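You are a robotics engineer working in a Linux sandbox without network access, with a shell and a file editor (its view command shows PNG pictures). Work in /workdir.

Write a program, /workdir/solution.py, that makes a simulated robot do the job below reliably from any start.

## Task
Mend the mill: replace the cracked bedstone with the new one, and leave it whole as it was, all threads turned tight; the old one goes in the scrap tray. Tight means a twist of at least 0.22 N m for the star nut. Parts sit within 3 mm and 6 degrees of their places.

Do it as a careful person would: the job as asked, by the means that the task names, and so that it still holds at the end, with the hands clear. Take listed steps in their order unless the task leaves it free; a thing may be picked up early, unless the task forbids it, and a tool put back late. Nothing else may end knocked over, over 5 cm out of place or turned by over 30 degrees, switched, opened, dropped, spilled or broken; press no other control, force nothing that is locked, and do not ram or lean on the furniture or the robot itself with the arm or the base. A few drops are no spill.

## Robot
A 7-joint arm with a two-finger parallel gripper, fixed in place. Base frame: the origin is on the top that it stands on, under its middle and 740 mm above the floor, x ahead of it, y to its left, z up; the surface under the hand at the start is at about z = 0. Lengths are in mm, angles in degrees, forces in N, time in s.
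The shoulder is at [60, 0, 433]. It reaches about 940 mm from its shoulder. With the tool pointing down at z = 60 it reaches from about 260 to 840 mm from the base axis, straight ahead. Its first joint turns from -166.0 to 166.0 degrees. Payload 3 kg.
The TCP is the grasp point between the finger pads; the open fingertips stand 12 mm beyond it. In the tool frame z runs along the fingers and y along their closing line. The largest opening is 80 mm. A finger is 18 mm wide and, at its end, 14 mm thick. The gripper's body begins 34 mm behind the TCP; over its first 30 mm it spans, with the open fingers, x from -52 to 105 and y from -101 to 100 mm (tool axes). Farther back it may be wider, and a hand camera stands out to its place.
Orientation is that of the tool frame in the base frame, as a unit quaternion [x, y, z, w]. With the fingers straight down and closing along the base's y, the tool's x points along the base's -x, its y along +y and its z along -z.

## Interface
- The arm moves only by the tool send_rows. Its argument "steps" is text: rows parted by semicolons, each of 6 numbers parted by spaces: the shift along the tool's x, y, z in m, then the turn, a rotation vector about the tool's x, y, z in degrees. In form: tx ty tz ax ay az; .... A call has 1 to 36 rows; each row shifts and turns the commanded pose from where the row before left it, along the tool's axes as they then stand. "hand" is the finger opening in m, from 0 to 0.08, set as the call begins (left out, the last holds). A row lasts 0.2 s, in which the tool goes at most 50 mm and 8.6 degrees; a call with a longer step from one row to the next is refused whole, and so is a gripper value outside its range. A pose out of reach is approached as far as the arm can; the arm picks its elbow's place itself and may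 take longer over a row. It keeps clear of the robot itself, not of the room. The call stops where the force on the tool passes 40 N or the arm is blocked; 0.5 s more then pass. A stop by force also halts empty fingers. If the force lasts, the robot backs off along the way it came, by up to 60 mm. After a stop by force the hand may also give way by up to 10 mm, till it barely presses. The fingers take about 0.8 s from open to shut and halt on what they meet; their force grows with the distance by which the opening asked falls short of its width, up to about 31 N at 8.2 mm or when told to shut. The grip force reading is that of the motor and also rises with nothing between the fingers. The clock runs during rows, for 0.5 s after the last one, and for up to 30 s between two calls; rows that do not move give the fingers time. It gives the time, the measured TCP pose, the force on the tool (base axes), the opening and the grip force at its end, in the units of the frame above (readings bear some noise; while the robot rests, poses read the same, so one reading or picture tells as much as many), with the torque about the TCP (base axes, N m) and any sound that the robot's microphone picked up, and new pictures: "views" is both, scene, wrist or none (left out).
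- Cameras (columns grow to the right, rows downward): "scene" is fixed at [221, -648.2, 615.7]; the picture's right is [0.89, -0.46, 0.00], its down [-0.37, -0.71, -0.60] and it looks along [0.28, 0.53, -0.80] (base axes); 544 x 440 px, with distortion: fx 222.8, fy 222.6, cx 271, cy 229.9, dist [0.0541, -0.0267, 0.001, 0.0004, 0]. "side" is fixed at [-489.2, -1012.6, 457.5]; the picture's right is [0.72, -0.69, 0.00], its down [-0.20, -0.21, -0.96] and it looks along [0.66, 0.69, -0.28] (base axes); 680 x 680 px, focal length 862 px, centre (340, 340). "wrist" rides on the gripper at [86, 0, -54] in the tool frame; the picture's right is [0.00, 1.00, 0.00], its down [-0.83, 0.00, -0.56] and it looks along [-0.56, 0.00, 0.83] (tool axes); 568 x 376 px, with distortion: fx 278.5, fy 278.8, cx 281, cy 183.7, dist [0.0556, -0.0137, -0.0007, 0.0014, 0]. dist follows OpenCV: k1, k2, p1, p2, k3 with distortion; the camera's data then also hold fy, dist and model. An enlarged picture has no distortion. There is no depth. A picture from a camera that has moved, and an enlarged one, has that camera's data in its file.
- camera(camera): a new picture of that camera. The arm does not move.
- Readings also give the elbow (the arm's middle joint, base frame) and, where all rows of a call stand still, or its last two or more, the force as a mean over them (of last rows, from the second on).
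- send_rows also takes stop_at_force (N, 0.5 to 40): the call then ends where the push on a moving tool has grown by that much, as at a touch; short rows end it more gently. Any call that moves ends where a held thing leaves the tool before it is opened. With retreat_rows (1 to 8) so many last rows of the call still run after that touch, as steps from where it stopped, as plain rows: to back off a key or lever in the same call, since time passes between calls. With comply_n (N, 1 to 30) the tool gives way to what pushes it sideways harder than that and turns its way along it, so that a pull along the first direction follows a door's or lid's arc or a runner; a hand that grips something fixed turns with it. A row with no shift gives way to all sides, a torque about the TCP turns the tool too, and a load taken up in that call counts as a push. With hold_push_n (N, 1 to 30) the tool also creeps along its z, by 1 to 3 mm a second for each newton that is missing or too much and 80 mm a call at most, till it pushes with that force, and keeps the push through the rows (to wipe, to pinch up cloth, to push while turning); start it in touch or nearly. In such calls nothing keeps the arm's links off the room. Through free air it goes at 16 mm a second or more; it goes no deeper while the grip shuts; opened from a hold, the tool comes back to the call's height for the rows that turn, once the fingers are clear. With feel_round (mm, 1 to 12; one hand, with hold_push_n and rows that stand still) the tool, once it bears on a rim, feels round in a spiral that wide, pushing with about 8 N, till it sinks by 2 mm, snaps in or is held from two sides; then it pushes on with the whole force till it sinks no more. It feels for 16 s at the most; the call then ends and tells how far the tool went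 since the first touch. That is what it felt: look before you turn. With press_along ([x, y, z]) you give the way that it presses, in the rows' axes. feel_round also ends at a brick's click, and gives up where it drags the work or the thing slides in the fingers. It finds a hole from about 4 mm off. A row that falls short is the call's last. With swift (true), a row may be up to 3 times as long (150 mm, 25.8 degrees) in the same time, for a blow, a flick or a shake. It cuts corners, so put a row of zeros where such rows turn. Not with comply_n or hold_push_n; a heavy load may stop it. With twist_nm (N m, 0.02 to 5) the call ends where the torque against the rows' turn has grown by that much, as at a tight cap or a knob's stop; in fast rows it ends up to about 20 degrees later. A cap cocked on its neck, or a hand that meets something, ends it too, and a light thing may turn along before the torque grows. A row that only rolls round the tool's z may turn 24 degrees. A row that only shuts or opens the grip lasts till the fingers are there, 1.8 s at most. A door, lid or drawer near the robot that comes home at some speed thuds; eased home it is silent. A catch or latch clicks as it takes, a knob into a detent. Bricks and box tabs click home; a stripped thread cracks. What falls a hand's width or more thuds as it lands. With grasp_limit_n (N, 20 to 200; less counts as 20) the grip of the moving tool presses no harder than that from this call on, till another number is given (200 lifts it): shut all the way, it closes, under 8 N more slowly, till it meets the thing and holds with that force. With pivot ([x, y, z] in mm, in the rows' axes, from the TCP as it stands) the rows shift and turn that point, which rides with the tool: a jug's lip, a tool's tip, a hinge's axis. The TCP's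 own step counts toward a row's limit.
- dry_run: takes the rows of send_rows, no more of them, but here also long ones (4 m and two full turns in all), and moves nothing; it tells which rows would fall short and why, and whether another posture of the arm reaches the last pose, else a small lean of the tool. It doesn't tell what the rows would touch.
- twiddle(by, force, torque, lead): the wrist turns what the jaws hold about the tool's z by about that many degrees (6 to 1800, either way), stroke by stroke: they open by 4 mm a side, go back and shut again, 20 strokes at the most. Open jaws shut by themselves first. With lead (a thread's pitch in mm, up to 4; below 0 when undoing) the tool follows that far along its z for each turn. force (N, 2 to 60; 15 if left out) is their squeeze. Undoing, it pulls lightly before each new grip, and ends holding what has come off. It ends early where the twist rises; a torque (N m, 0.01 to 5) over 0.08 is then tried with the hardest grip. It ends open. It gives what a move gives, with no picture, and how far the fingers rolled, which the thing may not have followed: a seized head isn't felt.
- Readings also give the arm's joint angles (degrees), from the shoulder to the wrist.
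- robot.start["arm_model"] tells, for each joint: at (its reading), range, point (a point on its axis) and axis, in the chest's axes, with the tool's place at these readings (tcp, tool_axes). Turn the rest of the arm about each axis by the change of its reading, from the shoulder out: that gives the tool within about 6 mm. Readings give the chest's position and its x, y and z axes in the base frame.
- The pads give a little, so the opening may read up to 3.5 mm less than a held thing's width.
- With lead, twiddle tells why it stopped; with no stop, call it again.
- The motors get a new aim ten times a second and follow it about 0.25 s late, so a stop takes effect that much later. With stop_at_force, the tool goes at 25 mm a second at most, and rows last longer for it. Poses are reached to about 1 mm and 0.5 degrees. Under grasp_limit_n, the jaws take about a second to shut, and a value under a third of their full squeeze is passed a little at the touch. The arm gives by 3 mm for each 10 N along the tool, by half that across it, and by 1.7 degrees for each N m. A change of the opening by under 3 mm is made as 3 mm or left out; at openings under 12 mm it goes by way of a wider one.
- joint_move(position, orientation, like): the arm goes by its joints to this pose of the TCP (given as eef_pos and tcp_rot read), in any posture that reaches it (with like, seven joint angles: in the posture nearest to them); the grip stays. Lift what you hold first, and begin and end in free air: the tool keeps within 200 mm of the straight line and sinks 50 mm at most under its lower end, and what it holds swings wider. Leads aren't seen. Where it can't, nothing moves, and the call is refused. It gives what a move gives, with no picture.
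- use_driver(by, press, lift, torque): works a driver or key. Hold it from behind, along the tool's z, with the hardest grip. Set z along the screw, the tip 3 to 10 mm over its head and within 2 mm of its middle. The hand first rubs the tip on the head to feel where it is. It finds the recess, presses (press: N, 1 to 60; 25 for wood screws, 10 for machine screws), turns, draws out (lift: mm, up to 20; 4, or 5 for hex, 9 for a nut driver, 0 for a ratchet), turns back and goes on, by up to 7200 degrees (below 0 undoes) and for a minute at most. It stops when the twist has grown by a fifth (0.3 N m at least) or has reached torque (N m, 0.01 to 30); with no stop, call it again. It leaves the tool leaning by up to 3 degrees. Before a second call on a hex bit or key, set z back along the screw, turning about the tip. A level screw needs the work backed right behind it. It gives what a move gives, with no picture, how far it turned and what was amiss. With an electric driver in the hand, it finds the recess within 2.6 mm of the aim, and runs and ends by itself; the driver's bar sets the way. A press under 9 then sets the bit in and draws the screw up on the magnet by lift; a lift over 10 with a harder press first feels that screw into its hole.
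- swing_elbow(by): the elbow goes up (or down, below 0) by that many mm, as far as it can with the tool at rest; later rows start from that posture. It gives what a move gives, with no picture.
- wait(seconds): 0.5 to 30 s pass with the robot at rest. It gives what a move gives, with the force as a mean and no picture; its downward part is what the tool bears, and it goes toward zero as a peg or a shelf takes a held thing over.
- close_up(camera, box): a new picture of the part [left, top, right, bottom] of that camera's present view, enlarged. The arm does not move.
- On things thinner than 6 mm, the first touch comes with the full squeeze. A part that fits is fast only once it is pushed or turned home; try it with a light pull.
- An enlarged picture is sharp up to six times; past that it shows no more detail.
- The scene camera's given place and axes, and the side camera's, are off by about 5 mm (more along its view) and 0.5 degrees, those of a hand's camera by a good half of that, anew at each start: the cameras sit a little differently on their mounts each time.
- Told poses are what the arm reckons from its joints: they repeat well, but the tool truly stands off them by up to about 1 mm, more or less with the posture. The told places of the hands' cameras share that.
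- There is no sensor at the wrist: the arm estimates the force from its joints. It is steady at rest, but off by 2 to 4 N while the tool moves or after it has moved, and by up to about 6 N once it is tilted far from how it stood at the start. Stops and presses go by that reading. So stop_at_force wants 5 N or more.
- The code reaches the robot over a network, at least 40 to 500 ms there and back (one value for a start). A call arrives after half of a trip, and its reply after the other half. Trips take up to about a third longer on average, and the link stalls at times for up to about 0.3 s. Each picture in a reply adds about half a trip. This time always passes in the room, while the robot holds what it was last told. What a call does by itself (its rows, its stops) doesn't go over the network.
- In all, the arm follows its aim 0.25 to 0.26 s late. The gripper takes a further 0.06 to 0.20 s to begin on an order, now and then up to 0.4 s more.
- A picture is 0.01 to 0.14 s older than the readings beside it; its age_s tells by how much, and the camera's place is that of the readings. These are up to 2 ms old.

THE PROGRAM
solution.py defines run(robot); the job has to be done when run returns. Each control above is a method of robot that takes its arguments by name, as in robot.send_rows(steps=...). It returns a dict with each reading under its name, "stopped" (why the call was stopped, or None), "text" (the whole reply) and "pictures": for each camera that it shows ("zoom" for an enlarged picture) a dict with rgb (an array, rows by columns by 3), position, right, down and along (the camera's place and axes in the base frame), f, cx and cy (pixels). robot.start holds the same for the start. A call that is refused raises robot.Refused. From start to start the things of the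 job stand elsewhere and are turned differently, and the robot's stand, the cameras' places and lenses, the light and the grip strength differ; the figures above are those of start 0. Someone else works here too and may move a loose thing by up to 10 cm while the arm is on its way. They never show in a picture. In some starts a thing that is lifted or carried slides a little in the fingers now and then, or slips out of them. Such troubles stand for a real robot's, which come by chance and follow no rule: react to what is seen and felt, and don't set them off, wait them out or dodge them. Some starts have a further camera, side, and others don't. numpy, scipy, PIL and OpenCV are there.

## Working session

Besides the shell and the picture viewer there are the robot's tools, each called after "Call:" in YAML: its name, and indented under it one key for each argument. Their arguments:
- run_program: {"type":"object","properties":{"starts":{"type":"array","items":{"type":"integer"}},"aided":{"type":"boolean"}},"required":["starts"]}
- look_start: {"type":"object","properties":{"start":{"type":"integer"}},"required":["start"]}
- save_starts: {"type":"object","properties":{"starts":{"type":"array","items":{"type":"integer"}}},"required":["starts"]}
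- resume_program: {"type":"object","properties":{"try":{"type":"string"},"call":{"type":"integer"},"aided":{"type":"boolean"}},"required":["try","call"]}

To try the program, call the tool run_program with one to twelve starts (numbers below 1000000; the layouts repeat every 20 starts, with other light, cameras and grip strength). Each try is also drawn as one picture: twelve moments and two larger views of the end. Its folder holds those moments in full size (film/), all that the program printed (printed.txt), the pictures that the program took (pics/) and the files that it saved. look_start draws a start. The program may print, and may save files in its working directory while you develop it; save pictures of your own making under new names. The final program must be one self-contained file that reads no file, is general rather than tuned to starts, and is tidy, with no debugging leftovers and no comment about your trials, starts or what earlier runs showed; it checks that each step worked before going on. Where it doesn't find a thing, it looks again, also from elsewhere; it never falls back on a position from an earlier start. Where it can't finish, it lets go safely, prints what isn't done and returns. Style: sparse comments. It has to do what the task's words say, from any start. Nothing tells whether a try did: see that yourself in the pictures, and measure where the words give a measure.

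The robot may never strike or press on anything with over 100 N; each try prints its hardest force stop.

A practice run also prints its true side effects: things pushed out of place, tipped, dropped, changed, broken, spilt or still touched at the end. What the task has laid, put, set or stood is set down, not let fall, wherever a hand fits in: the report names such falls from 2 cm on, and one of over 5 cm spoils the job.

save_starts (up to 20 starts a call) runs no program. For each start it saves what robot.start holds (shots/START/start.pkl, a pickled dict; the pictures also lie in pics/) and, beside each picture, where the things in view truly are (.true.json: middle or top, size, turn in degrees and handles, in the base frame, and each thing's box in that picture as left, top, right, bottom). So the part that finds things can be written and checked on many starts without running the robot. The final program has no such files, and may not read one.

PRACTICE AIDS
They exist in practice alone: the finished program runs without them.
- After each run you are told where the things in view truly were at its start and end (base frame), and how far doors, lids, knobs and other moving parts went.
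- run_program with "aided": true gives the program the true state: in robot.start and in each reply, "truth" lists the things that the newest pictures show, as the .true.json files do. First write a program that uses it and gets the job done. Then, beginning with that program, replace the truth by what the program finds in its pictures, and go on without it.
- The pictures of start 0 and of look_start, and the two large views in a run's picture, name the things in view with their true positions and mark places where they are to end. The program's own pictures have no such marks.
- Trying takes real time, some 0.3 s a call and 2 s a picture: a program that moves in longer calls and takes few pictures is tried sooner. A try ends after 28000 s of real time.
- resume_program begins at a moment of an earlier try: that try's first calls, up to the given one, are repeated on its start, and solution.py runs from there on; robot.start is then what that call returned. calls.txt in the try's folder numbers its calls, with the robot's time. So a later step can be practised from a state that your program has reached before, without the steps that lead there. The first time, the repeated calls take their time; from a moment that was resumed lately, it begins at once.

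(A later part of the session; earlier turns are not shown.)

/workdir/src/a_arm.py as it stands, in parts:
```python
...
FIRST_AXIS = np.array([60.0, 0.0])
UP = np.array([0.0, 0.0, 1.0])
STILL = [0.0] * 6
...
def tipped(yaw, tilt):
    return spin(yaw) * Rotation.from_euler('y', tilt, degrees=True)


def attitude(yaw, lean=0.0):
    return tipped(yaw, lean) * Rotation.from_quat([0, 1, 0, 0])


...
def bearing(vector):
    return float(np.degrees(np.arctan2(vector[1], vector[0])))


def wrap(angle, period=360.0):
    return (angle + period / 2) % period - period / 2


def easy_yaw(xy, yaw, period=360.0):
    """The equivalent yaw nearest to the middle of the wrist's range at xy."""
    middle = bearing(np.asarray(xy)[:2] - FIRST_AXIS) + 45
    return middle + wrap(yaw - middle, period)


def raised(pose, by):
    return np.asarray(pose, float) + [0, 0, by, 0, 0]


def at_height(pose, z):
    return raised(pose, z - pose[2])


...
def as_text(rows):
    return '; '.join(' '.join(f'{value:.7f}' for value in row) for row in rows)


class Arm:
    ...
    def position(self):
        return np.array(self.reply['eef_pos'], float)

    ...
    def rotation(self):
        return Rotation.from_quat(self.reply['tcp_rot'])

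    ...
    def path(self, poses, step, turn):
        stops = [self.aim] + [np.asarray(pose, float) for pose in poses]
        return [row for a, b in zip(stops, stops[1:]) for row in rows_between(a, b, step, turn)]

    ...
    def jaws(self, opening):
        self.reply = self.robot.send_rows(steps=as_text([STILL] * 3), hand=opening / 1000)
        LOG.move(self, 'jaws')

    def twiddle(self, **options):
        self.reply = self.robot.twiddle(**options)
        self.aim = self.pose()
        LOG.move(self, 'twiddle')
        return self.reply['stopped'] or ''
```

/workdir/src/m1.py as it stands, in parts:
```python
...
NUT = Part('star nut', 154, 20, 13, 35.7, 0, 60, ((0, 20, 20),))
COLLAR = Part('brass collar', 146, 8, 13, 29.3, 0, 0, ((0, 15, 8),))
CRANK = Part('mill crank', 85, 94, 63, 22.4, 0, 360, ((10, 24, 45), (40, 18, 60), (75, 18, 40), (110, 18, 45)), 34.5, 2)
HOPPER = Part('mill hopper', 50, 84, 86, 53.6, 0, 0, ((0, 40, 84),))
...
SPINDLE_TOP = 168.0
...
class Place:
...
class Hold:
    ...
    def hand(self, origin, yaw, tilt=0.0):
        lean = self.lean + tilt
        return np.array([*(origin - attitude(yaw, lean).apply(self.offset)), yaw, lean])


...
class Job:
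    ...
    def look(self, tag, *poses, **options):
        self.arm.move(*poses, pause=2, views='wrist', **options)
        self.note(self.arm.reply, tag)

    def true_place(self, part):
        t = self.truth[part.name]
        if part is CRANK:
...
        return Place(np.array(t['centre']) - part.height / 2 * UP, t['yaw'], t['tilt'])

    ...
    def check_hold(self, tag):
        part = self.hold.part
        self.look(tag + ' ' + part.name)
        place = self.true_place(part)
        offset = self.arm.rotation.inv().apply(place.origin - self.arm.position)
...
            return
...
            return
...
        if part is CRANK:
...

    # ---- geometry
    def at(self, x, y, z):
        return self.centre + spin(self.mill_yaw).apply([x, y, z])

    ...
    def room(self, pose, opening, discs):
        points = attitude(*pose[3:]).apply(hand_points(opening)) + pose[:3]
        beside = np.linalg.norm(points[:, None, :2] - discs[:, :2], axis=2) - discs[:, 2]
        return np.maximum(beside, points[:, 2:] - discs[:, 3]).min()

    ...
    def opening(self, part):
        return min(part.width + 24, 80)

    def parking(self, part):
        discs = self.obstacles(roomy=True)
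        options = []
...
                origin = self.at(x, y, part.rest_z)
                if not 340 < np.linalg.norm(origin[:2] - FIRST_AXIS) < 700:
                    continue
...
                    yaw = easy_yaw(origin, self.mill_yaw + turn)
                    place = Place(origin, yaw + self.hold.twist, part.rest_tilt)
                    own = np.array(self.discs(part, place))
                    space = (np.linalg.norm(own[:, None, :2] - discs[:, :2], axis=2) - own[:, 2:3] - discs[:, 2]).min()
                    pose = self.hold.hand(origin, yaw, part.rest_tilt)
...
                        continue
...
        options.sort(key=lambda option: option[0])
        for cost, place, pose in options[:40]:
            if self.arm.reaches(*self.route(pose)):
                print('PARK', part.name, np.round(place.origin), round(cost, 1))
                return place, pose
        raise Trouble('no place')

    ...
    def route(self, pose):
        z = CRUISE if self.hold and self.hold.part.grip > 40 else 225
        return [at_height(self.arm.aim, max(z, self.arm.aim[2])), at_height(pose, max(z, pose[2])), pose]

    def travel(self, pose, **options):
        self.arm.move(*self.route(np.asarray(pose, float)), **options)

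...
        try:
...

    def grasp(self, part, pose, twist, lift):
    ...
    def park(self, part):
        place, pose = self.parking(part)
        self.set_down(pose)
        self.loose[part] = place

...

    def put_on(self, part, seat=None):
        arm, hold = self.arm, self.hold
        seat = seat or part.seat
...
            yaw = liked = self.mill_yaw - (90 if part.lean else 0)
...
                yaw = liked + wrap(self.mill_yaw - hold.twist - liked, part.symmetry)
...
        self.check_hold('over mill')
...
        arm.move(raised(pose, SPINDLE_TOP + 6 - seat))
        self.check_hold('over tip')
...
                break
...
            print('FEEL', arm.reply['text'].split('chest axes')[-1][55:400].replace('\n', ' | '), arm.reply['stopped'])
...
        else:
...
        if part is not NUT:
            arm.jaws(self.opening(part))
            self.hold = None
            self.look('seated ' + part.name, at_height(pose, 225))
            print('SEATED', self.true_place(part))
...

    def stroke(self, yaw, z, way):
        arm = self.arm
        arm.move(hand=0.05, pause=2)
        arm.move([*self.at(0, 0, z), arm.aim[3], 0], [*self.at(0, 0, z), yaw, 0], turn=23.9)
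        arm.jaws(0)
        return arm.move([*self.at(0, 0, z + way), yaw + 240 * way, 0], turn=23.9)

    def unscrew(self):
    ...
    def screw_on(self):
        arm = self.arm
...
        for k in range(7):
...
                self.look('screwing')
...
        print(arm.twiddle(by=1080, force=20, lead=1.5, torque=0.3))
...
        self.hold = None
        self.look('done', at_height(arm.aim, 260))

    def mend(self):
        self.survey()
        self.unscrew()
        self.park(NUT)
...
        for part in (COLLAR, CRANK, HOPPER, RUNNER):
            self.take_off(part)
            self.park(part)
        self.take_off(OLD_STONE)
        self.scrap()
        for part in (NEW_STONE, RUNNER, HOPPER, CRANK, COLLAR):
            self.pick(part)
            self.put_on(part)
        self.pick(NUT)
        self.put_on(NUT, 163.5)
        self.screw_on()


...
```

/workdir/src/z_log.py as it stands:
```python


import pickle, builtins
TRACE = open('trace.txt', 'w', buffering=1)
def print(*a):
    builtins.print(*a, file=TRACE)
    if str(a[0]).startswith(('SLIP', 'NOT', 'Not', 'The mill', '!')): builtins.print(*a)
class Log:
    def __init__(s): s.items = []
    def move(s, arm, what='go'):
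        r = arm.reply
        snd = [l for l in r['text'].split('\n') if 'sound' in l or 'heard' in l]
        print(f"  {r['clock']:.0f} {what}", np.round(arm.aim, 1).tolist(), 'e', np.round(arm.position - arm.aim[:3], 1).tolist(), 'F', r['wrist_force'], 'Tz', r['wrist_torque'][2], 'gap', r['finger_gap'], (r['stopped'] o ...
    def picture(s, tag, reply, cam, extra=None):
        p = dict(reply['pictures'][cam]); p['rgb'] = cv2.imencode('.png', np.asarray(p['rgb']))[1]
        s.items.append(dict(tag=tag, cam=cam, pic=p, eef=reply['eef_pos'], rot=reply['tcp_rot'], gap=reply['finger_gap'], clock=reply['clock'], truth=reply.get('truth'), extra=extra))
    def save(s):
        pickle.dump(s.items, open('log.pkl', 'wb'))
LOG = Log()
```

```bash
cd /workdir
python3 - <<'E'
s=open('/workdir/src/m1.py').read()
s=s.replace("""        print('HOLD', part.name, np.round(offset - self.hold.offset, 1), 'twist', round(wrap(place.yaw - self.arm.aim[3] - self.hold.twist, part.symmetry or 360), 1), 'tilt', place.tilt)
""","""        twist = wrap(place.yaw - self.arm.aim[3] - self.hold.twist, part.symmetry or 360)
        print('HOLD', tag, part.name, np.round(offset - self.hold.offset, 1), 'twist', round(twist, 1), 'tilt', place.tilt, part.name in self.seen)
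        if part.name not in self.seen or self.arm.gap < part.width - 5:
            print('!LOST', part.name, tag, self.arm.gap)
            return
        if tag == 'over tip':
            return
        if np.linalg.norm(offset - self.hold.offset) > 2:
            self.hold.offset = offset * [1, 0, 1]
        if abs(twist) > 1.5:
            self.hold.twist += twist
        if part is CRANK:
            self.hold.lean = self.arm.aim[4] - place.tilt
""")
s=s.replace("""            R = tipped(t['yaw'], t['tilt'])
            return Place(np.array(t['centre']) - R.apply([37, 0, 47]), t['yaw'], t['tilt'])""","""            tilt = t['tilt']
            if self.hold and tilt < 20 and t['centre'][2] - self.arm.position[2] > -16:
                tilt = -tilt
            R = tipped(t['yaw'], tilt)
            return Place(np.array(t['centre']) - R.apply([37, 0, 47]), t['yaw'], tilt)""")
s=s.replace("32.5, 1)","34.5, 2)")
s=s.replace("""        for x in range(-160, 301, 30):
            for y in range(-310, -90, 30):""","""        for x in range(-160, 391, 30):
            for y in range(-310, 51, 30):""").replace("for turn in (-90, -45, 0):","for turn in (-90, -45, 0, 45, -135, 180):")
s=s.replace("room = min(space - 10, self.room(pose, self.opening(part), discs), 25)","if space < 15:\n                        continue\n                    room = min(space - 10, self.room(pose, self.opening(part), discs), 20)")
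s=s.replace("options.append((np.hypot(x, y) / 60 - room, place, pose))","options.append((np.hypot(x, y) / 60 + abs(turn + 45) / 90 - room, place, pose))")
s=s.replace("""        self.arm.move(*self.route(np.asarray(pose, float)), **options)
""","""        self.arm.move(*self.route(np.asarray(pose, float)), **options)

    def elbow(self):
        before = self.arm.reply['joint angles'], self.arm.reply['elbow']
        try:
            self.arm.reply = self.robot.swing_elbow(by=150)
            print('ELBOW', *before, self.arm.reply['joint angles'], self.arm.reply['elbow'], self.arm.reply['clock'], self.arm.reply['stopped'], np.round(self.arm.position - self.arm.aim[:3], 1))
        except self.robot.Refused as e:
            print('ELBOW refused', *before, e)
""")
old=s[s.index("    def put_on("):s.index("    def stroke(")]
new='''    def put_on(self, part, seat=None):
        arm, hold = self.arm, self.hold
        seat = seat or part.seat
        def target():
            yaw = liked = self.mill_yaw - (90 if part.lean else 0)
            if part.symmetry and part is not NUT:
                yaw = liked + wrap(self.mill_yaw - hold.twist - liked, part.symmetry)
            return hold.hand(self.at(0, 0, seat), yaw)
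        self.travel(raised(target(), SPINDLE_TOP + 25 - seat))
        self.check_hold('over mill')
        pose = target()
        arm.move(raised(pose, SPINDLE_TOP + 6 - seat))
        self.check_hold('over tip')
        for attempt in range(4):
            arm.move(at_height(arm.aim, pose[2] - 6), stop_at_force=10)
            left = arm.position[2] - pose[2]
            print('SEAT', part.name, round(left, 1))
            if left < 2.5:
                break
            down = arm.rotation.inv().apply(-UP).tolist()
            arm.reply = self.robot.send_rows(steps=as_text([STILL] * 3), hold_push_n=10, feel_round=4, press_along=down)
            print('FEEL', arm.reply['text'].split('chest axes')[-1][55:400].replace('\\n', ' | '), arm.reply['stopped'])
            arm.aim = arm.pose()
        else:
            print('!STUCK', part.name)
        self.look('down ' + part.name)
        if part is not NUT:
            arm.jaws(self.opening(part))
            self.hold = None
            self.look('seated ' + part.name, at_height(pose, 225))
            print('SEATED', self.true_place(part))
            self.elbow()

'''
s=s.replace(old,new)
s=s.replace("""        self.unscrew()
        self.park(NUT)""","""        self.unscrew()
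        self.park(NUT)
        self.elbow()""")
s=s.replace("""            self.look('screwing')
            print('NUT', self.seen.get('star nut'))
""","""            if k in (0, 6):
                self.look('screwing')
                print('NUT', self.seen.get('star nut', {}).get('centre'))
""").replace("        print(arm.reply['text'][-600:])\n","        print(arm.reply['fingers rolled'])\n")
s=s.replace("self.stroke(yaw, z - k, -1)","self.stroke(yaw, 176.5 - k, -1)").replace("        z = arm.position[2]\n        for k in range(7)","        for k in range(7)")
s=s.replace("yaw = easy_yaw(self.centre, arm.aim[3] + 120, 60) + 120","yaw = easy_yaw(self.centre, arm.aim[3], 60) + 120")
open('/workdir/src/m1.py','w').write(s)
E
cat src/a_arm.py src/m1.py src/z_log.py > solution.py; python3 -c "import ast;ast.parse(open('solution.py').read())"
```

```text
(no output)
```

Call:
run_program:
  starts: [0,3,5,8,11,13,14,17]
  aided: true

```text
start 0: the program crashed; ended at 152 s after 96 calls; force stops 0; side effects: pm nut is still touched; picture: runs/015_start0/film.png
truly, at the start (base frame, mm): new bedstone middle [43.0, -472.0, 9.0], turned 65.0 degrees; mill hopper middle [158.0, -350.0, 92.0], turned -90.0 degrees; mill crank middle [158.0, -387.0, 132.0], turned -90.0 degrees; brass collar middle [158.0, -350.0, 150.0], turned -90.0 degrees; star nut middle [158.0, -350.0, 164.0], turned -90.0 degrees; scrap tray top [165.0, -588.0, 4.0], turned 97.0 degrees; leaflet middle [385.0, -441.0, 133.0], turned -95.0 degrees
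truly, at the end (base frame, mm): new bedstone middle [43.0, -472.0, 9.0], turned 65.0 degrees; runner stone middle [158.0, -350.0, 82.0], turned -90.0 degrees; mill hopper middle [158.0, -350.0, 92.0], turned -90.0 degrees; mill crank middle [158.0, -387.0, 132.0], turned -90.0 degrees; brass collar middle [158.0, -350.0, 151.0], turned -90.0 degrees; star nut middle [158.0, -350.0, 193.0], turned 40.0 degrees; scrap tray top [165.0, -588.0, 4.0], turned 97.0 degrees; leaflet middle [385.0, -441.0, 133.0], turned -95.0 degrees; scrap tray middle [165.0, -588.0, 13.0], turned 97.0 degrees; peg board middle [228.0, -60.0, 27.0], turned -90.0 degrees
Traceback (most recent call last):
  File "solution.py", line 515, in run
    Job(robot).mend()
    ~~~~~~~~~~~~~~~^^
  File "solution.py", line 498, in mend
    self.park(NUT)
    ~~~~~~~~~^^^^^
  File "solution.py", line 403, in park
    place, pose = self.parking(part)
                  ~~~~~~~~~~~~^^^^^^
  File "solution.py", line 341, in parking
    raise Trouble('no place')
<run_path>.Trouble: no place

start 3: the program crashed; ended at 384 s after 183 calls; force stops 6, the hardest at 90 N; side effects: none; picture: runs/015_start3/film.png
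truly, at the start (base frame, mm): new bedstone middle [500.0, 339.0, 9.0], turned 65.0 degrees; runner stone middle [400.0, 258.0, 81.0], turned 0.0 degrees; mill hopper middle [400.0, 258.0, 92.0], turned 0.0 degrees; mill crank middle [437.0, 258.0, 132.0], turned 0.0 degrees; brass collar middle [400.0, 258.0, 150.0], turned 0.0 degrees; star nut middle [400.0, 258.0, 164.0], turned 0.0 degrees; scrap tray top [710.0, 238.0, 4.0], turned 0.0 degrees
truly, at the end (base frame, mm): new bedstone middle [500.0, 339.0, 9.0], turned 65.0 degrees; runner stone middle [570.0, 9.0, 9.0], turned 45.0 degrees; mill hopper middle [420.0, -22.0, 42.0], turned -45.0 degrees; mill crank middle [550.0, 148.0, 20.0], turned -45.0 degrees; brass collar middle [511.0, 67.0, 4.0], turned -45.0 degrees; star nut middle [420.0, 68.0, 10.0], turned -165.0 degrees; scrap tray top [711.0, 238.0, 4.0], turned 0.0 degrees; leaflet middle [496.0, 551.0, 133.0], turned 9.0 degrees; scrap tray middle [711.0, 238.0, 13.0], turned 0.0 degrees; peg board middle [110.0, 328.0, 27.0], turned 0.0 degrees
SLIP new bedstone
SLIP new bedstone
SLIP new bedstone
Traceback (most recent call last):
  File "solution.py", line 515, in run
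    Job(robot).mend()
    ~~~~~~~~~~~~~~~^^
  File "solution.py", line 506, in mend
    self.pick(part)
    ~~~~~~~~~^^^^^^
  File "solution.py", line 422, in pick
    raise Trouble('pick')
<run_path>.Trouble: pick

start 5: the program crashed; ended at 285 s after 144 calls; force stops 0; side effects: pm worn is still touched; picture: runs/015_start5/film.png
truly, at the start (base frame, mm): new bedstone middle [497.0, -553.0, 9.0], turned 37.0 degrees; mill hopper middle [465.0, -313.0, 92.0], turned -45.0 degrees; mill crank middle [491.0, -339.0, 132.0], turned -45.0 degrees; brass collar middle [465.0, -313.0, 150.0], turned -45.0 degrees; star nut middle [465.0, -313.0, 164.0], turned -45.0 degrees; scrap tray top [670.0, -546.0, 4.0], turned -45.0 degrees
truly, at the end (base frame, mm): new bedstone middle [497.0, -553.0, 9.0], turned 37.0 degrees; runner stone middle [176.0, -420.0, 9.0], turned -90.0 degrees; mill hopper middle [259.0, -504.0, 42.0], turned -90.0 degrees; mill crank middle [284.0, -353.0, 20.0], turned -135.0 degrees; brass collar middle [345.0, -208.0, 4.0], turned -50.0 degrees; star nut middle [324.0, -442.0, 10.0], turned 150.0 degrees; cracked bedstone middle [466.0, -312.0, 196.0], turned -45.0 degrees; scrap tray top [670.0, -546.0, 4.0], turned -45.0 degrees; leaflet middle [576.0, -88.0, 133.0], turned -45.0 degrees; peg board middle [310.0, -58.0, 27.0], turned -45.0 degrees; scrap tray middle [670.0, -546.0, 13.0], turned -45.0 degrees
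Traceback (most recent call last):
  File "solution.py", line 515, in run
    Job(robot).mend()
    ~~~~~~~~~~~~~~~^^
  File "solution.py", line 504, in mend
    self.scrap()
    ~~~~~~~~~~^^
  File "solution.py", line 411, in scrap
    pose = next(p for p in poses if self.arm.reaches(*self.route(p)))
StopIteration

start 8: the program ran to its end; ended at 588 s after 315 calls; force stops 0; side effects: none; picture: runs/015_start8/film.png
truly, at the start (base frame, mm): new bedstone middle [736.0, 41.0, 9.0], turned 0.0 degrees; runner stone middle [500.0, 158.0, 81.0], turned 0.0 degrees; mill hopper middle [500.0, 158.0, 92.0], turned 0.0 degrees; mill crank middle [537.0, 158.0, 132.0], turned 0.0 degrees; brass collar middle [500.0, 158.0, 150.0], turned 0.0 degrees; star nut middle [500.0, 158.0, 164.0], turned 0.0 degrees; scrap tray top [710.0, 185.0, 4.0], turned 120.0 degrees
truly, at the end (base frame, mm): new bedstone middle [500.0, 158.0, 64.0], turned 0.0 degrees; runner stone middle [500.0, 159.0, 82.0], turned 0.0 degrees; mill hopper middle [500.0, 159.0, 92.0], turned -45.0 degrees; mill crank middle [536.0, 158.0, 132.0], turned 0.0 degrees; brass collar middle [499.0, 158.0, 150.0], turned -31.0 degrees; star nut middle [500.0, 158.0, 164.0], turned -135.0 degrees; cracked bedstone middle [711.0, 188.0, 13.0], turned -15.0 degrees; scrap tray top [711.0, 186.0, 4.0], turned 120.0 degrees; scrap tray middle [711.0, 186.0, 13.0], turned 120.0 degrees; leaflet middle [486.0, 468.0, 133.0], turned -10.0 degrees; peg board middle [210.0, 228.0, 27.0], turned 0.0 degrees
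SLIP new bedstone

start 11: the program ran to its end; ended at 591 s after 317 calls; force stops 0; side effects: none; picture: runs/015_start11/film.png
truly, at the start (base frame, mm): new bedstone middle [498.0, 256.0, 9.0], turned -165.0 degrees; runner stone middle [350.0, 208.0, 81.0], turned 0.0 degrees; mill hopper middle [350.0, 208.0, 92.0], turned 0.0 degrees; mill crank middle [387.0, 208.0, 132.0], turned 0.0 degrees; brass collar middle [350.0, 208.0, 150.0], turned 0.0 degrees; star nut middle [350.0, 208.0, 164.0], turned 0.0 degrees; scrap tray top [660.0, 188.0, 4.0], turned 0.0 degrees
truly, at the end (base frame, mm): new bedstone middle [350.0, 208.0, 64.0], turned -180.0 degrees; runner stone middle [350.0, 208.0, 82.0], turned 0.0 degrees; mill hopper middle [349.0, 208.0, 92.0], turned -40.0 degrees; mill crank middle [386.0, 208.0, 132.0], turned 0.0 degrees; brass collar middle [349.0, 208.0, 150.0], turned 0.0 degrees; star nut middle [350.0, 208.0, 164.0], turned -140.0 degrees; cracked bedstone middle [663.0, 190.0, 13.0], turned -45.0 degrees; scrap tray top [661.0, 189.0, 4.0], turned 0.0 degrees; leaflet middle [308.0, 437.0, 133.0], turned -2.0 degrees; peg board middle [60.0, 278.0, 27.0], turned 0.0 degrees; scrap tray middle [661.0, 189.0, 13.0], turned 0.0 degrees
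SLIP runner stone

start 13: the program ran to its end; ended at 557 s after 304 calls; force stops 1, the hardest at 40 N; side effects: none; picture: runs/015_start13/film.png
truly, at the start (base frame, mm): new bedstone middle [401.0, 296.0, 9.0], turned -160.0 degrees; runner stone middle [171.0, 324.0, 81.0], turned 45.0 degrees; mill hopper middle [171.0, 324.0, 92.0], turned 45.0 degrees; mill crank middle [197.0, 350.0, 132.0], turned 45.0 degrees; brass collar middle [171.0, 324.0, 150.0], turned 45.0 degrees; star nut middle [171.0, 324.0, 164.0], turned 45.0 degrees; scrap tray top [313.0, 467.0, 4.0], turned -108.0 degrees; leaflet middle [50.0, 610.0, 133.0], turned 37.0 degrees
truly, at the end (base frame, mm): new bedstone middle [171.0, 323.0, 64.0], turned -135.0 degrees; runner stone middle [171.0, 323.0, 82.0], turned 45.0 degrees; mill hopper middle [171.0, 322.0, 92.0], turned 0.0 degrees; mill crank middle [197.0, 349.0, 132.0], turned 45.0 degrees; brass collar middle [171.0, 323.0, 150.0], turned 18.0 degrees; star nut middle [171.0, 324.0, 164.0], turned -82.0 degrees; cracked bedstone middle [312.0, 469.0, 13.0], turned 27.0 degrees; scrap tray top [313.0, 468.0, 4.0], turned -108.0 degrees; scrap tray middle [313.0, 468.0, 13.0], turned -108.0 degrees; leaflet middle [50.0, 610.0, 133.0], turned 37.0 degrees; peg board middle [-83.0, 169.0, 27.0], turned 45.0 degrees

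start 14: the program crashed; ended at 588 s after 306 calls; force stops 0; side effects: pm nut on the floor; picture: runs/015_start14/film.png
truly, at the start (base frame, mm): new bedstone middle [591.0, 137.0, 9.0], turned 67.0 degrees; runner stone middle [350.0, 108.0, 81.0], turned 0.0 degrees; mill hopper middle [350.0, 108.0, 92.0], turned 0.0 degrees; mill crank middle [387.0, 108.0, 132.0], turned 0.0 degrees; brass collar middle [350.0, 108.0, 150.0], turned 0.0 degrees; star nut middle [350.0, 108.0, 164.0], turned 0.0 degrees; scrap tray top [585.0, -18.0, 4.0], turned -80.0 degrees
truly, at the end (base frame, mm): 
SLIP new bedstone
!STUCK mill hopper
!STUCK mill crank
NOT SEEN star nut
Traceback (most recent call last):
  File "solution.py", line 515, in run
    Job(robot).mend()
    ~~~~~~~~~~~~~~~^^
  File "solution.py", line 508, in mend
    self.pick(NUT)
    ~~~~~~~~~^^^^^
  File "solution.py", line 416, in pick
    place = self.locate(part)
  File "solution.py", line 250, in locate
    self.note(self.robot.camera(camera=cam), 'lost')
    ~~~~~~~~~^^^^^^^^^^^^^^^^^^^^^^^^^^^^^^^^^^^^^^^
  File "solution.py", line 207, in note
    LOG.picture(tag, reply, cam, None if self.hold is None else (self.hold.part.name, self.hold.twist))
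    ~~~~~~~~~~~^^^^^^^^^^^^^^^^^^^^^^^^^^^^^^^^^^^^^^^^^^^^^^^^^^^^^^^^^^^^^^^^^^^^^^^^^^^^^^^^^^^^^^^^
  File "solution.py", line 533, in picture
    s.items.append(dict(tag=tag, cam=cam, pic=p, eef=reply['eef_pos'], rot=reply['tcp_rot'], gap=reply['finger_gap'], clock=reply['clock'], truth=reply.get('truth'), extra=extra))
                                                     ~~~~~^^^^^^^^^^^
KeyError: 'eef_pos'

start 17: the program ran to its end; ended at 683 s after 317 calls; force stops 0; side effects: none; picture: runs/015_start17/film.png
truly, at the start (base frame, mm): new bedstone middle [574.0, -173.0, 9.0], turned 73.0 degrees; runner stone middle [430.0, -65.0, 81.0], turned -45.0 degrees; mill hopper middle [430.0, -65.0, 92.0], turned -45.0 degrees; mill crank middle [456.0, -91.0, 132.0], turned -45.0 degrees; brass collar middle [430.0, -65.0, 150.0], turned -45.0 degrees; star nut middle [430.0, -65.0, 164.0], turned -45.0 degrees; scrap tray top [635.0, -299.0, 4.0], turned -45.0 degrees
truly, at the end (base frame, mm): new bedstone middle [430.0, -65.0, 64.0], turned 45.0 degrees; runner stone middle [430.0, -65.0, 82.0], turned -45.0 degrees; mill hopper middle [431.0, -64.0, 92.0], turned -90.0 degrees; mill crank middle [456.0, -90.0, 132.0], turned -45.0 degrees; brass collar middle [430.0, -64.0, 150.0], turned -44.0 degrees; star nut middle [430.0, -65.0, 164.0], turned -172.0 degrees; cracked bedstone middle [637.0, -298.0, 13.0], turned -90.0 degrees; scrap tray top [636.0, -299.0, 4.0], turned -45.0 degrees; leaflet middle [670.0, 65.0, 133.0], turned -31.0 degrees; peg board middle [275.0, 189.0, 27.0], turned -45.0 degrees; scrap tray middle [636.0, -299.0, 13.0], turned -45.0 degrees
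SLIP brass collar
```

```bash
cd /workdir; f(){ sed 's/stopped in row/S/; s/the force on the tool changed.*/touch/' | cut -c1-190; }; echo ==3; awk '/LOCATE new/{c++} c==1' runs/015_start3/trace.txt | f | head -14; echo ==13; grep -B3 -A2 "passed\|40 N\|blocked" runs/015_start13/trace.txt | f | head -12; echo ==14; awk '/LOCATE mill hopper/{c=1} c' runs/015_start14/trace.txt | f | grep -v jaws | head -48; grep -h "ELBOW" runs/015_start1[17]/trace.txt | cut -c1-220| head -6
```

```text
==3
LOCATE new bedstone [0. 0. 0.] 65.0 0
  333 go [500.0, 339.0, 130.0, -60.0, 45.0] e [-0.3, -0.3, 0.2] F [0.0, 1.9, 2.0] Tz -0.03 gap 79.9 
  335 go [500.5, 338.4, 64.5, -59.9, 45.1] e [0.0, 0.0, 0.0] F [-1.0, -1.0, 6.9] Tz -0.19 gap 79.9 S 3: the force on the tool passed its limit at 85 N (the 
  336 go [500.4, 338.2, 64.4, -59.9, 45.1] e [0.0, 0.0, 0.0] F [1.6, 0.4, 4.7] Tz -0.08 gap 79.9 S 1: touch
  338 jaws [500.4, 338.2, 64.4, -59.9, 45.1] e [0.1, 0.5, 0.0] F [1.3, 1.6, 1.7] Tz -0.06 gap 0.0 
  340 go [500.4, 338.2, 64.4, -59.9, 45.1] e [0.1, 0.5, 0.0] F [1.3, 1.6, 1.8] Tz -0.07 gap 0.0 
  342 go [500.0, 339.0, 32.0, -60.0, 45.0] e [0.1, 0.6, 2.7] F [-2.3, 1.8, 12.4] Tz -0.15 gap 0.0 
SLIP new bedstone
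  345 jaws [500.0, 339.0, 32.0, -60.0, 45.0] e [8.2, 1.0, 5.3] F [18.7, 8.2, 1.6] Tz -0.08 gap 76.8 
  346 go [508.1, 339.7, 41.3, -60.4, 44.4] e [0.0, 0.0, 0.0] F [0.4, 0.8, 2.1] Tz -0.07 gap 75.8 S 2: the force on the tool passed its limit at 44 N (the 
{'new bedstone': ([500.0, 339.0, 9.0], 65.0, 0)}
  349 go [500.0, 339.0, 130.0, -60.0, 45.0] e [-1.4, -1.2, -0.2] F [-0.5, 1.5, 0.9] Tz -0.15 gap 75.8 
  351 go [500.0, 339.0, 130.0, -60.0, 45.0] e [-1.7, -1.1, 0.2] F [-0.3, 1.6, 0.9] Tz -0.13 gap 75.8 
==13
  169 go [468.0, 479.6, 83.0, 0.0, 0.0] e [-0.3, -0.5, 0.1] F [0.6, 0.9, -0.1] Tz 0.07 gap 29.0 
HOLD over table brass collar [-1.3 -0.1 -0.9] twist 0.0 tilt 1 True
  170 go [468.0, 479.6, 25.0, 0.0, 0.0] e [-0.9, 0.0, -0.2] F [0.7, 0.0, 0.1] Tz -0.06 gap 29.0 
  172 go [467.3, 479.1, 12.4, 0.0, 0.0] e [0.0, 0.0, 0.0] F [-0.4, 0.2, 0.2] Tz -0.07 gap 29.0 S 1: the force on the tool passed its limit at 40 N (the 
DOWN brass collar -0.6
  173 jaws [467.3, 479.1, 12.4, 0.0, 0.0] e [0.0, 0.1, 0.0] F [-0.2, 0.1, 0.7] Tz -0.07 gap 53.2 
==14
LOCATE mill hopper [0. 0. 0.] -48.0 0
  379 go [610.0, -202.0, 196.0, -0.0, 0.0] e [-0.1, 0.0, -0.5] F [0.2, -0.6, -2.8] Tz -0.05 gap 79.2 
  380 go [610.0, -202.0, 111.0, -0.0, 0.0] e [0.4, 0.1, 0.6] F [-0.6, -1.0, 1.0] Tz -0.01 gap 79.2 
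  382 go [610.0, -202.0, 86.0, -0.0, 0.0] e [0.1, 0.4, -0.3] F [-0.1, -0.5, 0.0] Tz 0.17 gap 79.2 
  384 go [610.0, -202.0, 86.0, -0.0, 0.0] e [0.2, 0.5, -0.1] F [0.0, -0.3, 0.1] Tz 0.18 gap 53.3 
  386 go [610.0, -202.0, 98.0, -0.0, 0.0] e [-0.4, 0.8, 0.0] F [0.2, 0.0, -2.4] Tz 0.0 gap 53.3 
  387 go [610.0, -202.0, 146.0, -0.0, 0.0] e [-0.1, 0.2, 0.3] F [0.7, 0.1, -2.4] Tz -0.01 gap 53.3 
  388 go [610.0, -202.0, 146.0, -0.0, 0.0] e [-0.1, 0.0, -0.1] F [0.6, 0.1, -2.4] Tz -0.01 gap 53.3 
HOLD lifted mill hopper [ 0.2 -0.5 -0.1] twist 0.0 tilt 0 True
  391 go [350.0, 108.0, 279.0, 0.0, 0.0] e [14.2, -17.6, 0.9] F [0.4, -1.2, -2.2] Tz -0.08 gap 53.3 
  392 go [350.0, 108.0, 279.0, 0.0, 0.0] e [14.6, -17.7, 0.9] F [0.2, -1.1, -2.2] Tz -0.08 gap 53.3 
HOLD over mill mill hopper [-0.1 -0.8 -0.1] twist 0.0 tilt 0 True
  393 go [350.0, 108.0, 260.0, 0.0, 0.0] e [14.6, -17.3, 1.4] F [-0.2, -0.9, 1.2] Tz 0.2 gap 53.3 
  394 go [350.0, 108.0, 260.0, 0.0, 0.0] e [14.6, -17.4, 1.6] F [-0.2, -1.1, 1.1] Tz 0.21 gap 53.3 
HOLD over tip mill hopper [-0.1 -0.1 -0.4] twist 0.0 tilt 0 True
  398 go [350.0, 108.0, 185.1, 0.0, 0.0] e [14.5, -16.4, 0.0] F [-1.2, 0.3, -0.4] Tz 0.14 gap 52.9 S 3: touch
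SEAT mill hopper 49.1
FEEL 1.0]] None
  416 go [363.0, 93.7, 182.4, -4.1, -0.4] e [-0.7, 0.6, 0.0] F [1.3, -2.1, -0.9] Tz 0.14 gap 52.6 S 1: touch
SEAT mill hopper 46.4
FEEL 1.0]] None
  434 go [362.9, 96.2, 180.7, -4.5, 0.2] e [0.1, 1.1, 0.0] F [0.8, -0.3, 1.8] Tz 0.1 gap 52.9 S 1: touch
SEAT mill hopper 44.7
FEEL 1.0]] None
  452 go [363.7, 98.1, 179.9, -4.7, 0.1] e [0.0, 0.0, 0.0] F [-0.5, -0.2, 2.7] Tz 0.05 gap 52.9 S 1: touch
SEAT mill hopper 43.9
FEEL topped in row 3: it sank and bears again, or is held from two sides; the commanded pose is now the measured one S 3: it sank and bears again, or is held from two sides; the commanded po
!STUCK mill hopper
  465 go [364.2, 101.8, 135.7, -4.3, -1.3] e [0.0, 0.1, 0.0] F [0.5, -0.5, -0.4] Tz 0.22 gap 52.9 
  469 go [350.0, 108.0, 225.0, 0.0, 0.0] e [-0.5, -1.9, 0.2] F [2.3, -1.5, -1.1] Tz 0.14 gap 77.8 
SEATED Place(origin=array([351., 108.,  50.]), yaw=-62.0, tilt=0)
ELBOW [-42.9, -42.4, 80.1, 167.0, 69.0, 46.5, -26.1] [-32.9, 197.0, 675.9] [-15.1, -17.5, 44.3, 171.4, 33.7, 24.3, -3.1] [38.0, 65.9, 752.0] 470.3 None [-0.5 -2.2  0.1]
  473 go [455.2, -167.2, 163.9, -45.0, 34.5] e [-0.5, -0.8, -6.6] F [1.4, -1.3, 0.9] Tz 0.12 gap 77.8 
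  474 go [455.2, -167.2, 163.9, -45.0, 34.5] e [-0.5, -0.8, -6.3] F [1.4, -1.2, 0.8] Tz 0.13 gap 77.8 
LOCATE mill crank [ 0.5 -0.5  0.7] -45.0 35
  475 go [455.7, -167.7, 164.6, -45.0, 34.5] e [-0.1, -0.9, -6.0] F [1.7, -1.0, 0.0] Tz 0.11 gap 77.8 
  476 go [455.7, -167.7, 79.6, -45.0, 34.5] e [-0.3, 1.4, -6.2] F [0.8, -1.7, 0.2] Tz 0.16 gap 46.8 
  478 go [455.7, -167.7, 54.6, -45.0, 34.5] e [-0.7, 2.0, -5.8] F [2.4, -2.4, 0.4] Tz 0.16 gap 46.8 
  480 go [455.7, -167.7, 54.6, -45.0, 34.5] e [-0.6, 1.9, -5.6] F [1.8, -2.6, 1.7] Tz 0.17 gap 22.7 
  481 go [455.7, -167.7, 66.6, -45.0, 34.5] e [-0.2, 1.7, -6.4] F [1.1, -1.6, -3.0] Tz 0.23 gap 22.7 
  483 go [455.7, -167.7, 114.6, -45.0, 34.5] e [-0.8, 1.2, -5.8] F [1.5, -2.5, -1.1] Tz 0.18 gap 22.7 
  484 go [455.7, -167.7, 114.6, -45.0, 34.5] e [-0.2, 0.6, -6.1] F [1.8, -2.9, -0.9] Tz 0.24 gap 22.7 
HOLD lifted mill crank [ 0.8 -0.2 -5. ] twist 0.0 tilt 35 True
  487 go [350.3, 108.0, 251.0, 0.0, -0.5] e [-0.8, -2.4, 0.3] F [0.4, -0.2, -0.6] Tz 0.11 gap 22.7 
  488 go [350.3, 108.0, 251.0, 0.0, -0.5] e [-0.7, -2.5, -0.2] F [0.8, -0.1, -0.7] Tz 0.08 gap 22.7 
HOLD over mill mill crank [-1.2 -1.9  3.6] twist 0.0 tilt -3 True
  489 go [352.3, 108.0, 235.6, 0.0, 2.5] e [-0.1, -2.0, -0.2] F [-0.6, -1.5, -1.2] Tz -0.01 gap 22.7 
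  490 go [352.3, 108.0, 235.6, 0.0, 2.5] e [-0.1, -2.1, -0.0] F [-0.5, -1.5, -1.4] Tz 0.01 gap 22.7 
ELBOW [-113.5, -28.1, 134.4, 155.4, 79.3, 19.7, -9.1] [193.9, 159.8, 685.1] [-133.6, -21.3, 152.1, 156.9, 68.3, 10.2, -2.8] [214.0, 105.9, 701.0] 152.0 None [0.  0.1 0.1]
ELBOW [-68.6, 19.1, 85.7, 157.7, 41.8, 39.0, 41.3] [176.0, -71.8, 730.0] [-56.0, 5.7, 75.3, 155.9, 56.0, 48.8, 31.6] [154.9, 1.0, 745.1] 322.5 None [-0.5  0.5 -0.2]
ELBOW [-83.9, 14.3, 108.3, 163.7, 87.6, 27.2, 30.1] [144.1, -44.1, 746.0] [-93.8, 9.4, 118.6, 163.7, 89.8, 32.0, 30.0] [130.9, -18.1, 751.0] 367.6 None [-0.9  0.4  0.1]
ELBOW [-34.3, -22.6, 80.6, 161.0, 46.1, 31.4, 3.8] [15.9, 128.0, 730.0] [1.7, -7.8, 37.2, 163.9, 11.6, 22.8, 27.8] [81.0, 50.2, 755.1] 400.3 None [-0.7  0.9  0.3]
ELBOW [-5.1, -9.0, 45.4, 164.4, 15.9, 22.4, 25.3] [73.1, 58.0, 754.1] [-5.1, -9.0, 45.4, 164.4, 15.9, 22.4, 25.3] [73.1, 58.0, 754.1] 429.6 None [-1.2  0.8 -0.4]
ELBOW [-8.5, -9.1, 48.6, 163.6, 16.4, 23.4, 24.4] [72.9, 61.0, 753.9] [-8.5, -9.1, 48.5, 163.6, 16.4, 23.4, 24.5] [72.9, 61.0, 753.9] 455.8 None [-0.7  0.8  0.3]
```

View /workdir/runs/015_start14/film.png

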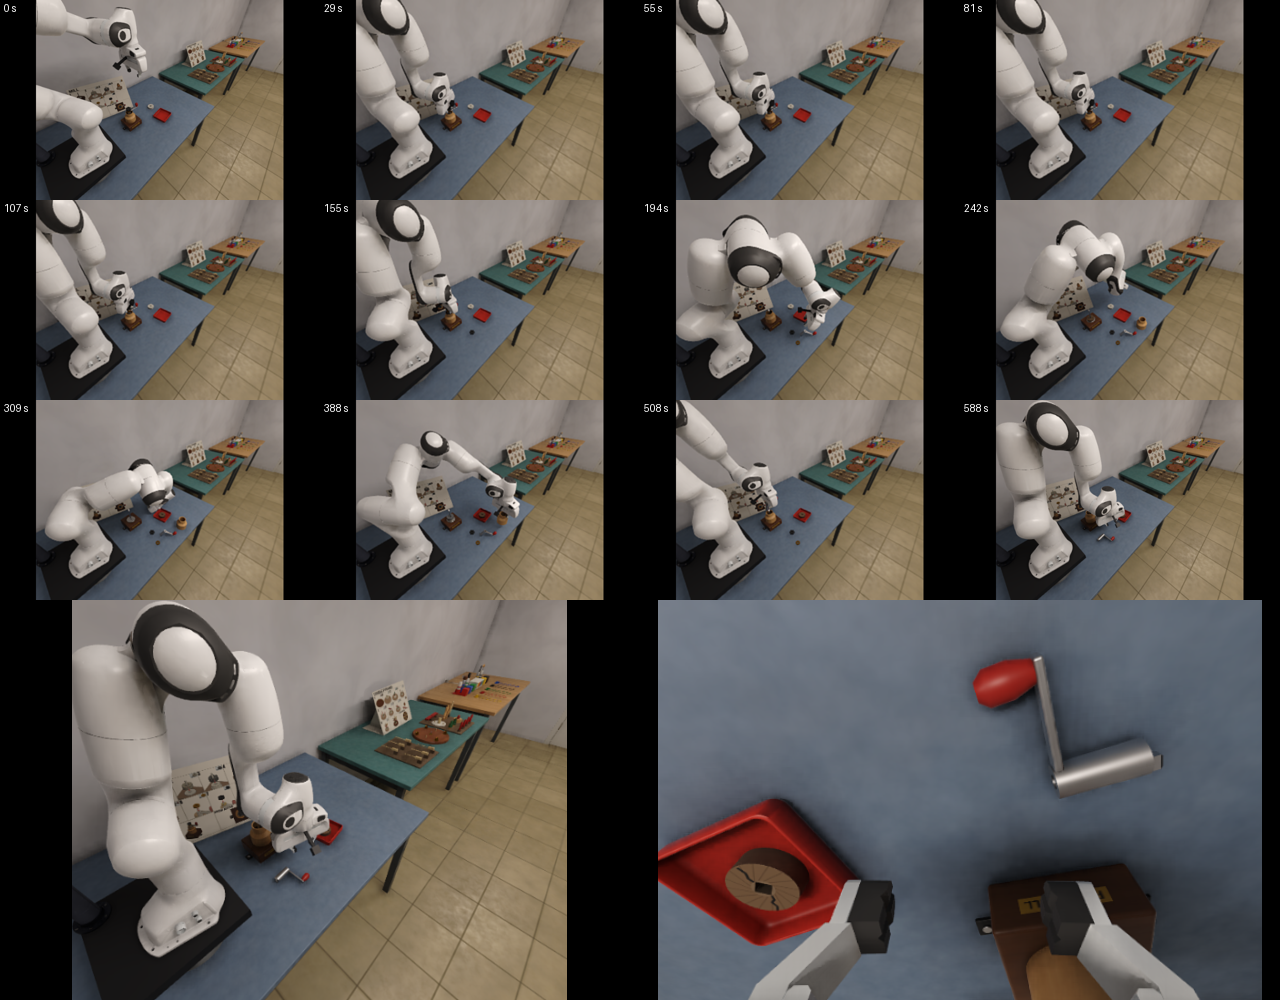

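```bash
cd /workdir; f(){ sed 's/stopped in row/S/; s/the force on the tool changed.*/touch/' | cut -c1-150; }; tail -9 runs/015_start0/trace.txt | f; for s in 3 5 8 11 13 14 17; do echo "== $s"; grep -h "^SEAT \|^SLIP" runs/015_start$s/trace.txt | sed 's/SEAT //' | tr '\n' ';'; echo; grep "^HOLD" runs/015_start$s/trace.txt | python3 -c "
import sys,re
for l in sys.stdin:
    m=re.match(r'HOLD (.*) \[(.*)\] twist (\S+) tilt (\S+)',l); v=[float(x) for x in m[2].split()]
    t=float(m[4]); t=t-35 if t>25 else (t-12 if 'over table cracked' in m[1] else t)
    if max(map(abs,v))>2 or abs(float(m[3]))>2 or abs(t)>2: print('   ',l[5:].strip())
"; grep -h "^LOCATE" runs/015_start$s/trace.txt | awk -F'[][]' '{split($2,a," "); if (a[1]^2+a[2]^2>16) print}'; done
cat > my/e9.py <<'E'

def show(a, tag):
    t = a.reply['text']
    print(tag, a.reply['clock'], np.round(a.position - a.aim[:3], 1), a.reply['joint angles'], a.reply['elbow'], a.reply['stopped'], '|', t.split('chest axes')[-1][55:400].replace('\n', ' | '), '|', t.split('clock')[0][:300])
def run(robot):
    a = Arm(robot)
    a.move([350, 108, 400, 0, 0]); show(a, 'a')
    a.move([350, 108, 279, 0, 0]); show(a, 'b')
    a.reply = robot.swing_elbow(by=-90); show(a, 'down')
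    a.move([400, 108, 279, 0, 0], [250, 80, 279, 0, 0], pause=2); show(a, 'short')
    a.move([400, 108, 279, 0, 0], pause=2); show(a, 'back')
    a.move([600, -200, 279, -60, 0], [900, -300, 279, -60, 0], pause=2); show(a, 'far')
    a.move([600, -200, 279, -60, 0], pause=2); show(a, 'back')
    for pose in ([600, -200, 300, -60, 0], [350, 108, 300, 0, 0], [350, 108, 300, -90, 45], [350, 108, 300, 130, 0]):
        az = bearing(np.array(pose[:2]) - FIRST_AXIS)
        a.reply = robot.joint_move(position=pose[:3], orientation=attitude(*pose[3:]).as_quat().tolist(), like=[az, 0, 0, 140, 0, 40, az - pose[3]])
        a.aim = np.array(pose, float); show(a, 'joint')
        a.move(raised(pose, -60), pause=1); show(a, '  then')
        a.move(pose)
    print(robot.dry_run(steps=as_text(a.path([[250, 80, 279, 0, 0]], 400, 45)))['text'])
    print(robot.start['arm_model'])
E
cat src/a_arm.py my/e9.py src/z_log.py > solution.py
```

```text
  116 go [158.0, -350.0, 176.0, -150.0, 0.0] e [0.0, -0.2, 1.8] F [1.1, 0.5, 0.9] Tz -0.08 gap 49.6 
  117 jaws [158.0, -350.0, 176.0, -150.0, 0.0] e [0.0, -0.1, 1.7] F [1.2, 1.0, 0.9] Tz -0.07 gap 35.7 
  120 go [158.0, -350.0, 177.0, 90.0, 0.0] e [0.4, 0.0, 1.0] F [-0.6, 0.6, -0.6] Tz -0.06 gap 35.7 
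  140 twiddle [158.1, -350.0, 184.0, 160.3, 0.5] e [0.0, 0.0, 0.0] F [-0.9, 1.3, -0.7] Tz -0.08 gap 35.7 it has come off its thread and is still held
it has come off its thread and is still held
  141 go [158.1, -350.0, 184.0, 160.3, 0.5] e [0.0, 0.0, 0.0] F [-0.9, 1.4, -0.7] Tz -0.08 gap 35.7 
  142 go [158.1, -350.0, 205.0, 160.3, 0.5] e [-0.1, -0.1, -7.7] F [0.7, 0.5, -0.7] Tz -0.16 gap 35.7 
  143 go [158.1, -350.0, 205.0, 160.3, 0.5] e [0.1, -0.1, -7.8] F [0.8, 0.5, -0.7] Tz -0.16 gap 35.7 
HOLD lifted star nut [-0.3 -0.   1.2] twist -0.3 tilt 0 True
== 3
SLIP new bedstone;SLIP new bedstone;SLIP new bedstone;
    lifted star nut [-0.3  0.4  2.2] twist -0.1 tilt 0 True
    over table cracked bedstone [ 2.4 -0.4  1.1] twist 0.0 tilt 12 True
== 5

    over table brass collar [-0.  -0.  -0.9] twist -5.0 tilt 1 True
    over table mill crank [ 4.6 -0.3  1. ] twist 0.0 tilt 39 True
== 8
SLIP new bedstone;new bedstone -0.1;runner stone 0.2;mill hopper -0.2;mill crank -0.5;brass collar 1.9;star nut 0.0;
    over table cracked bedstone [ 2.4  0.3 -0. ] twist 0.0 tilt 12 True
LOCATE new bedstone [-69. -23.   0.] 4.0 0
== 11
new bedstone 10.6;new bedstone -0.7;SLIP runner stone;runner stone -0.7;mill hopper -0.1;mill crank -0.4;brass collar 0.9;star nut -0.9;
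    over table star nut [0.  0.2 2.2] twist 0.0 tilt 0 True
    lifted mill hopper [0.1 0.1 0.7] twist 4.0 tilt 0 True
    lifted star nut [-0.6  0.3 12.5] twist -1.0 tilt 1 True
== 13
new bedstone 0.9;runner stone -0.5;mill hopper -0.7;mill crank 0.2;brass collar 1.1;star nut -0.3;
LOCATE mill hopper [80.4 11.1  0. ] 0.0 0
== 14
SLIP new bedstone;new bedstone -0.4;runner stone 63.0;runner stone -1.8;mill hopper 49.1;mill hopper 46.4;mill hopper 44.7;mill hopper 43.9;mill crank 74.0;mill crank 75.0;mill crank 41.4;mill crank 38.6;brass collar 1.5;
    lifted star nut [0.6 0.  3.1] twist -0.0 tilt 0 True
    over table mill hopper [-0.2  0.4  0.6] twist -3.0 tilt 0 True
    over table cracked bedstone [ 2.1  0.7 -0. ] twist 0.0 tilt 12 True
    lifted mill crank [ 0.8 -0.2 -5. ] twist 0.0 tilt 35 True
    over mill mill crank [-1.2 -1.9  3.6] twist 0.0 tilt -3 True
    over tip mill crank [-5.2 -1.3  3.4] twist 0.0 tilt -6 True
    lifted brass collar [-1.9  0.3  5.4] twist 0.0 tilt 1 True
LOCATE new bedstone [-4. -3.  0.] 68.0 0
== 17
new bedstone -0.1;runner stone 0.9;mill hopper -1.2;mill crank -0.5;SLIP brass collar;brass collar 0.8;star nut 0.1;
    lifted runner stone [-0.5  0.4 -0.7] twist 0.0 tilt 4 True
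    over table runner stone [-0.8 -1.  -0.8] twist 0.0 tilt 4 True
    over table cracked bedstone [-1.2  0.2  3.5] twist 0.0 tilt 12 True
    over mill runner stone [-2.7 -0.3  3.5] twist 0.0 tilt 1 True
    over mill mill crank [ 2.1  1.1 -0.7] twist 0.0 tilt 3 True
LOCATE brass collar [65. 57.  0.] -44.0 0
```

Call:
run_program:
  starts: [14]
  aided: true

```text
start 14: the program ran to its end; ended at 36 s after 20 calls; force stops 0; side effects: none; picture: runs/016_start14/film.png
truly, at the start (base frame, mm): new bedstone middle [591.0, 137.0, 9.0], turned 67.0 degrees; runner stone middle [350.0, 108.0, 81.0], turned 0.0 degrees; mill hopper middle [350.0, 108.0, 92.0], turned 0.0 degrees; mill crank middle [387.0, 108.0, 132.0], turned 0.0 degrees; brass collar middle [350.0, 108.0, 150.0], turned 0.0 degrees; star nut middle [350.0, 108.0, 164.0], turned 0.0 degrees; scrap tray top [585.0, -18.0, 4.0], turned -80.0 degrees
truly, at the end (base frame, mm): new bedstone middle [591.0, 137.0, 9.0], turned 67.0 degrees; runner stone middle [350.0, 108.0, 81.0], turned 0.0 degrees; mill hopper middle [350.0, 108.0, 92.0], turned 0.0 degrees; mill crank middle [387.0, 108.0, 132.0], turned 0.0 degrees; brass collar middle [350.0, 108.0, 150.0], turned 0.0 degrees; star nut middle [350.0, 108.0, 164.0], turned 0.0 degrees; scrap tray top [585.0, -18.0, 4.0], turned -80.0 degrees; leaflet middle [297.0, 401.0, 133.0], turned -13.0 degrees; scrap tray middle [585.0, -18.0, 13.0], turned -80.0 degrees; peg board middle [60.0, 178.0, 27.0], turned 0.0 degrees
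```

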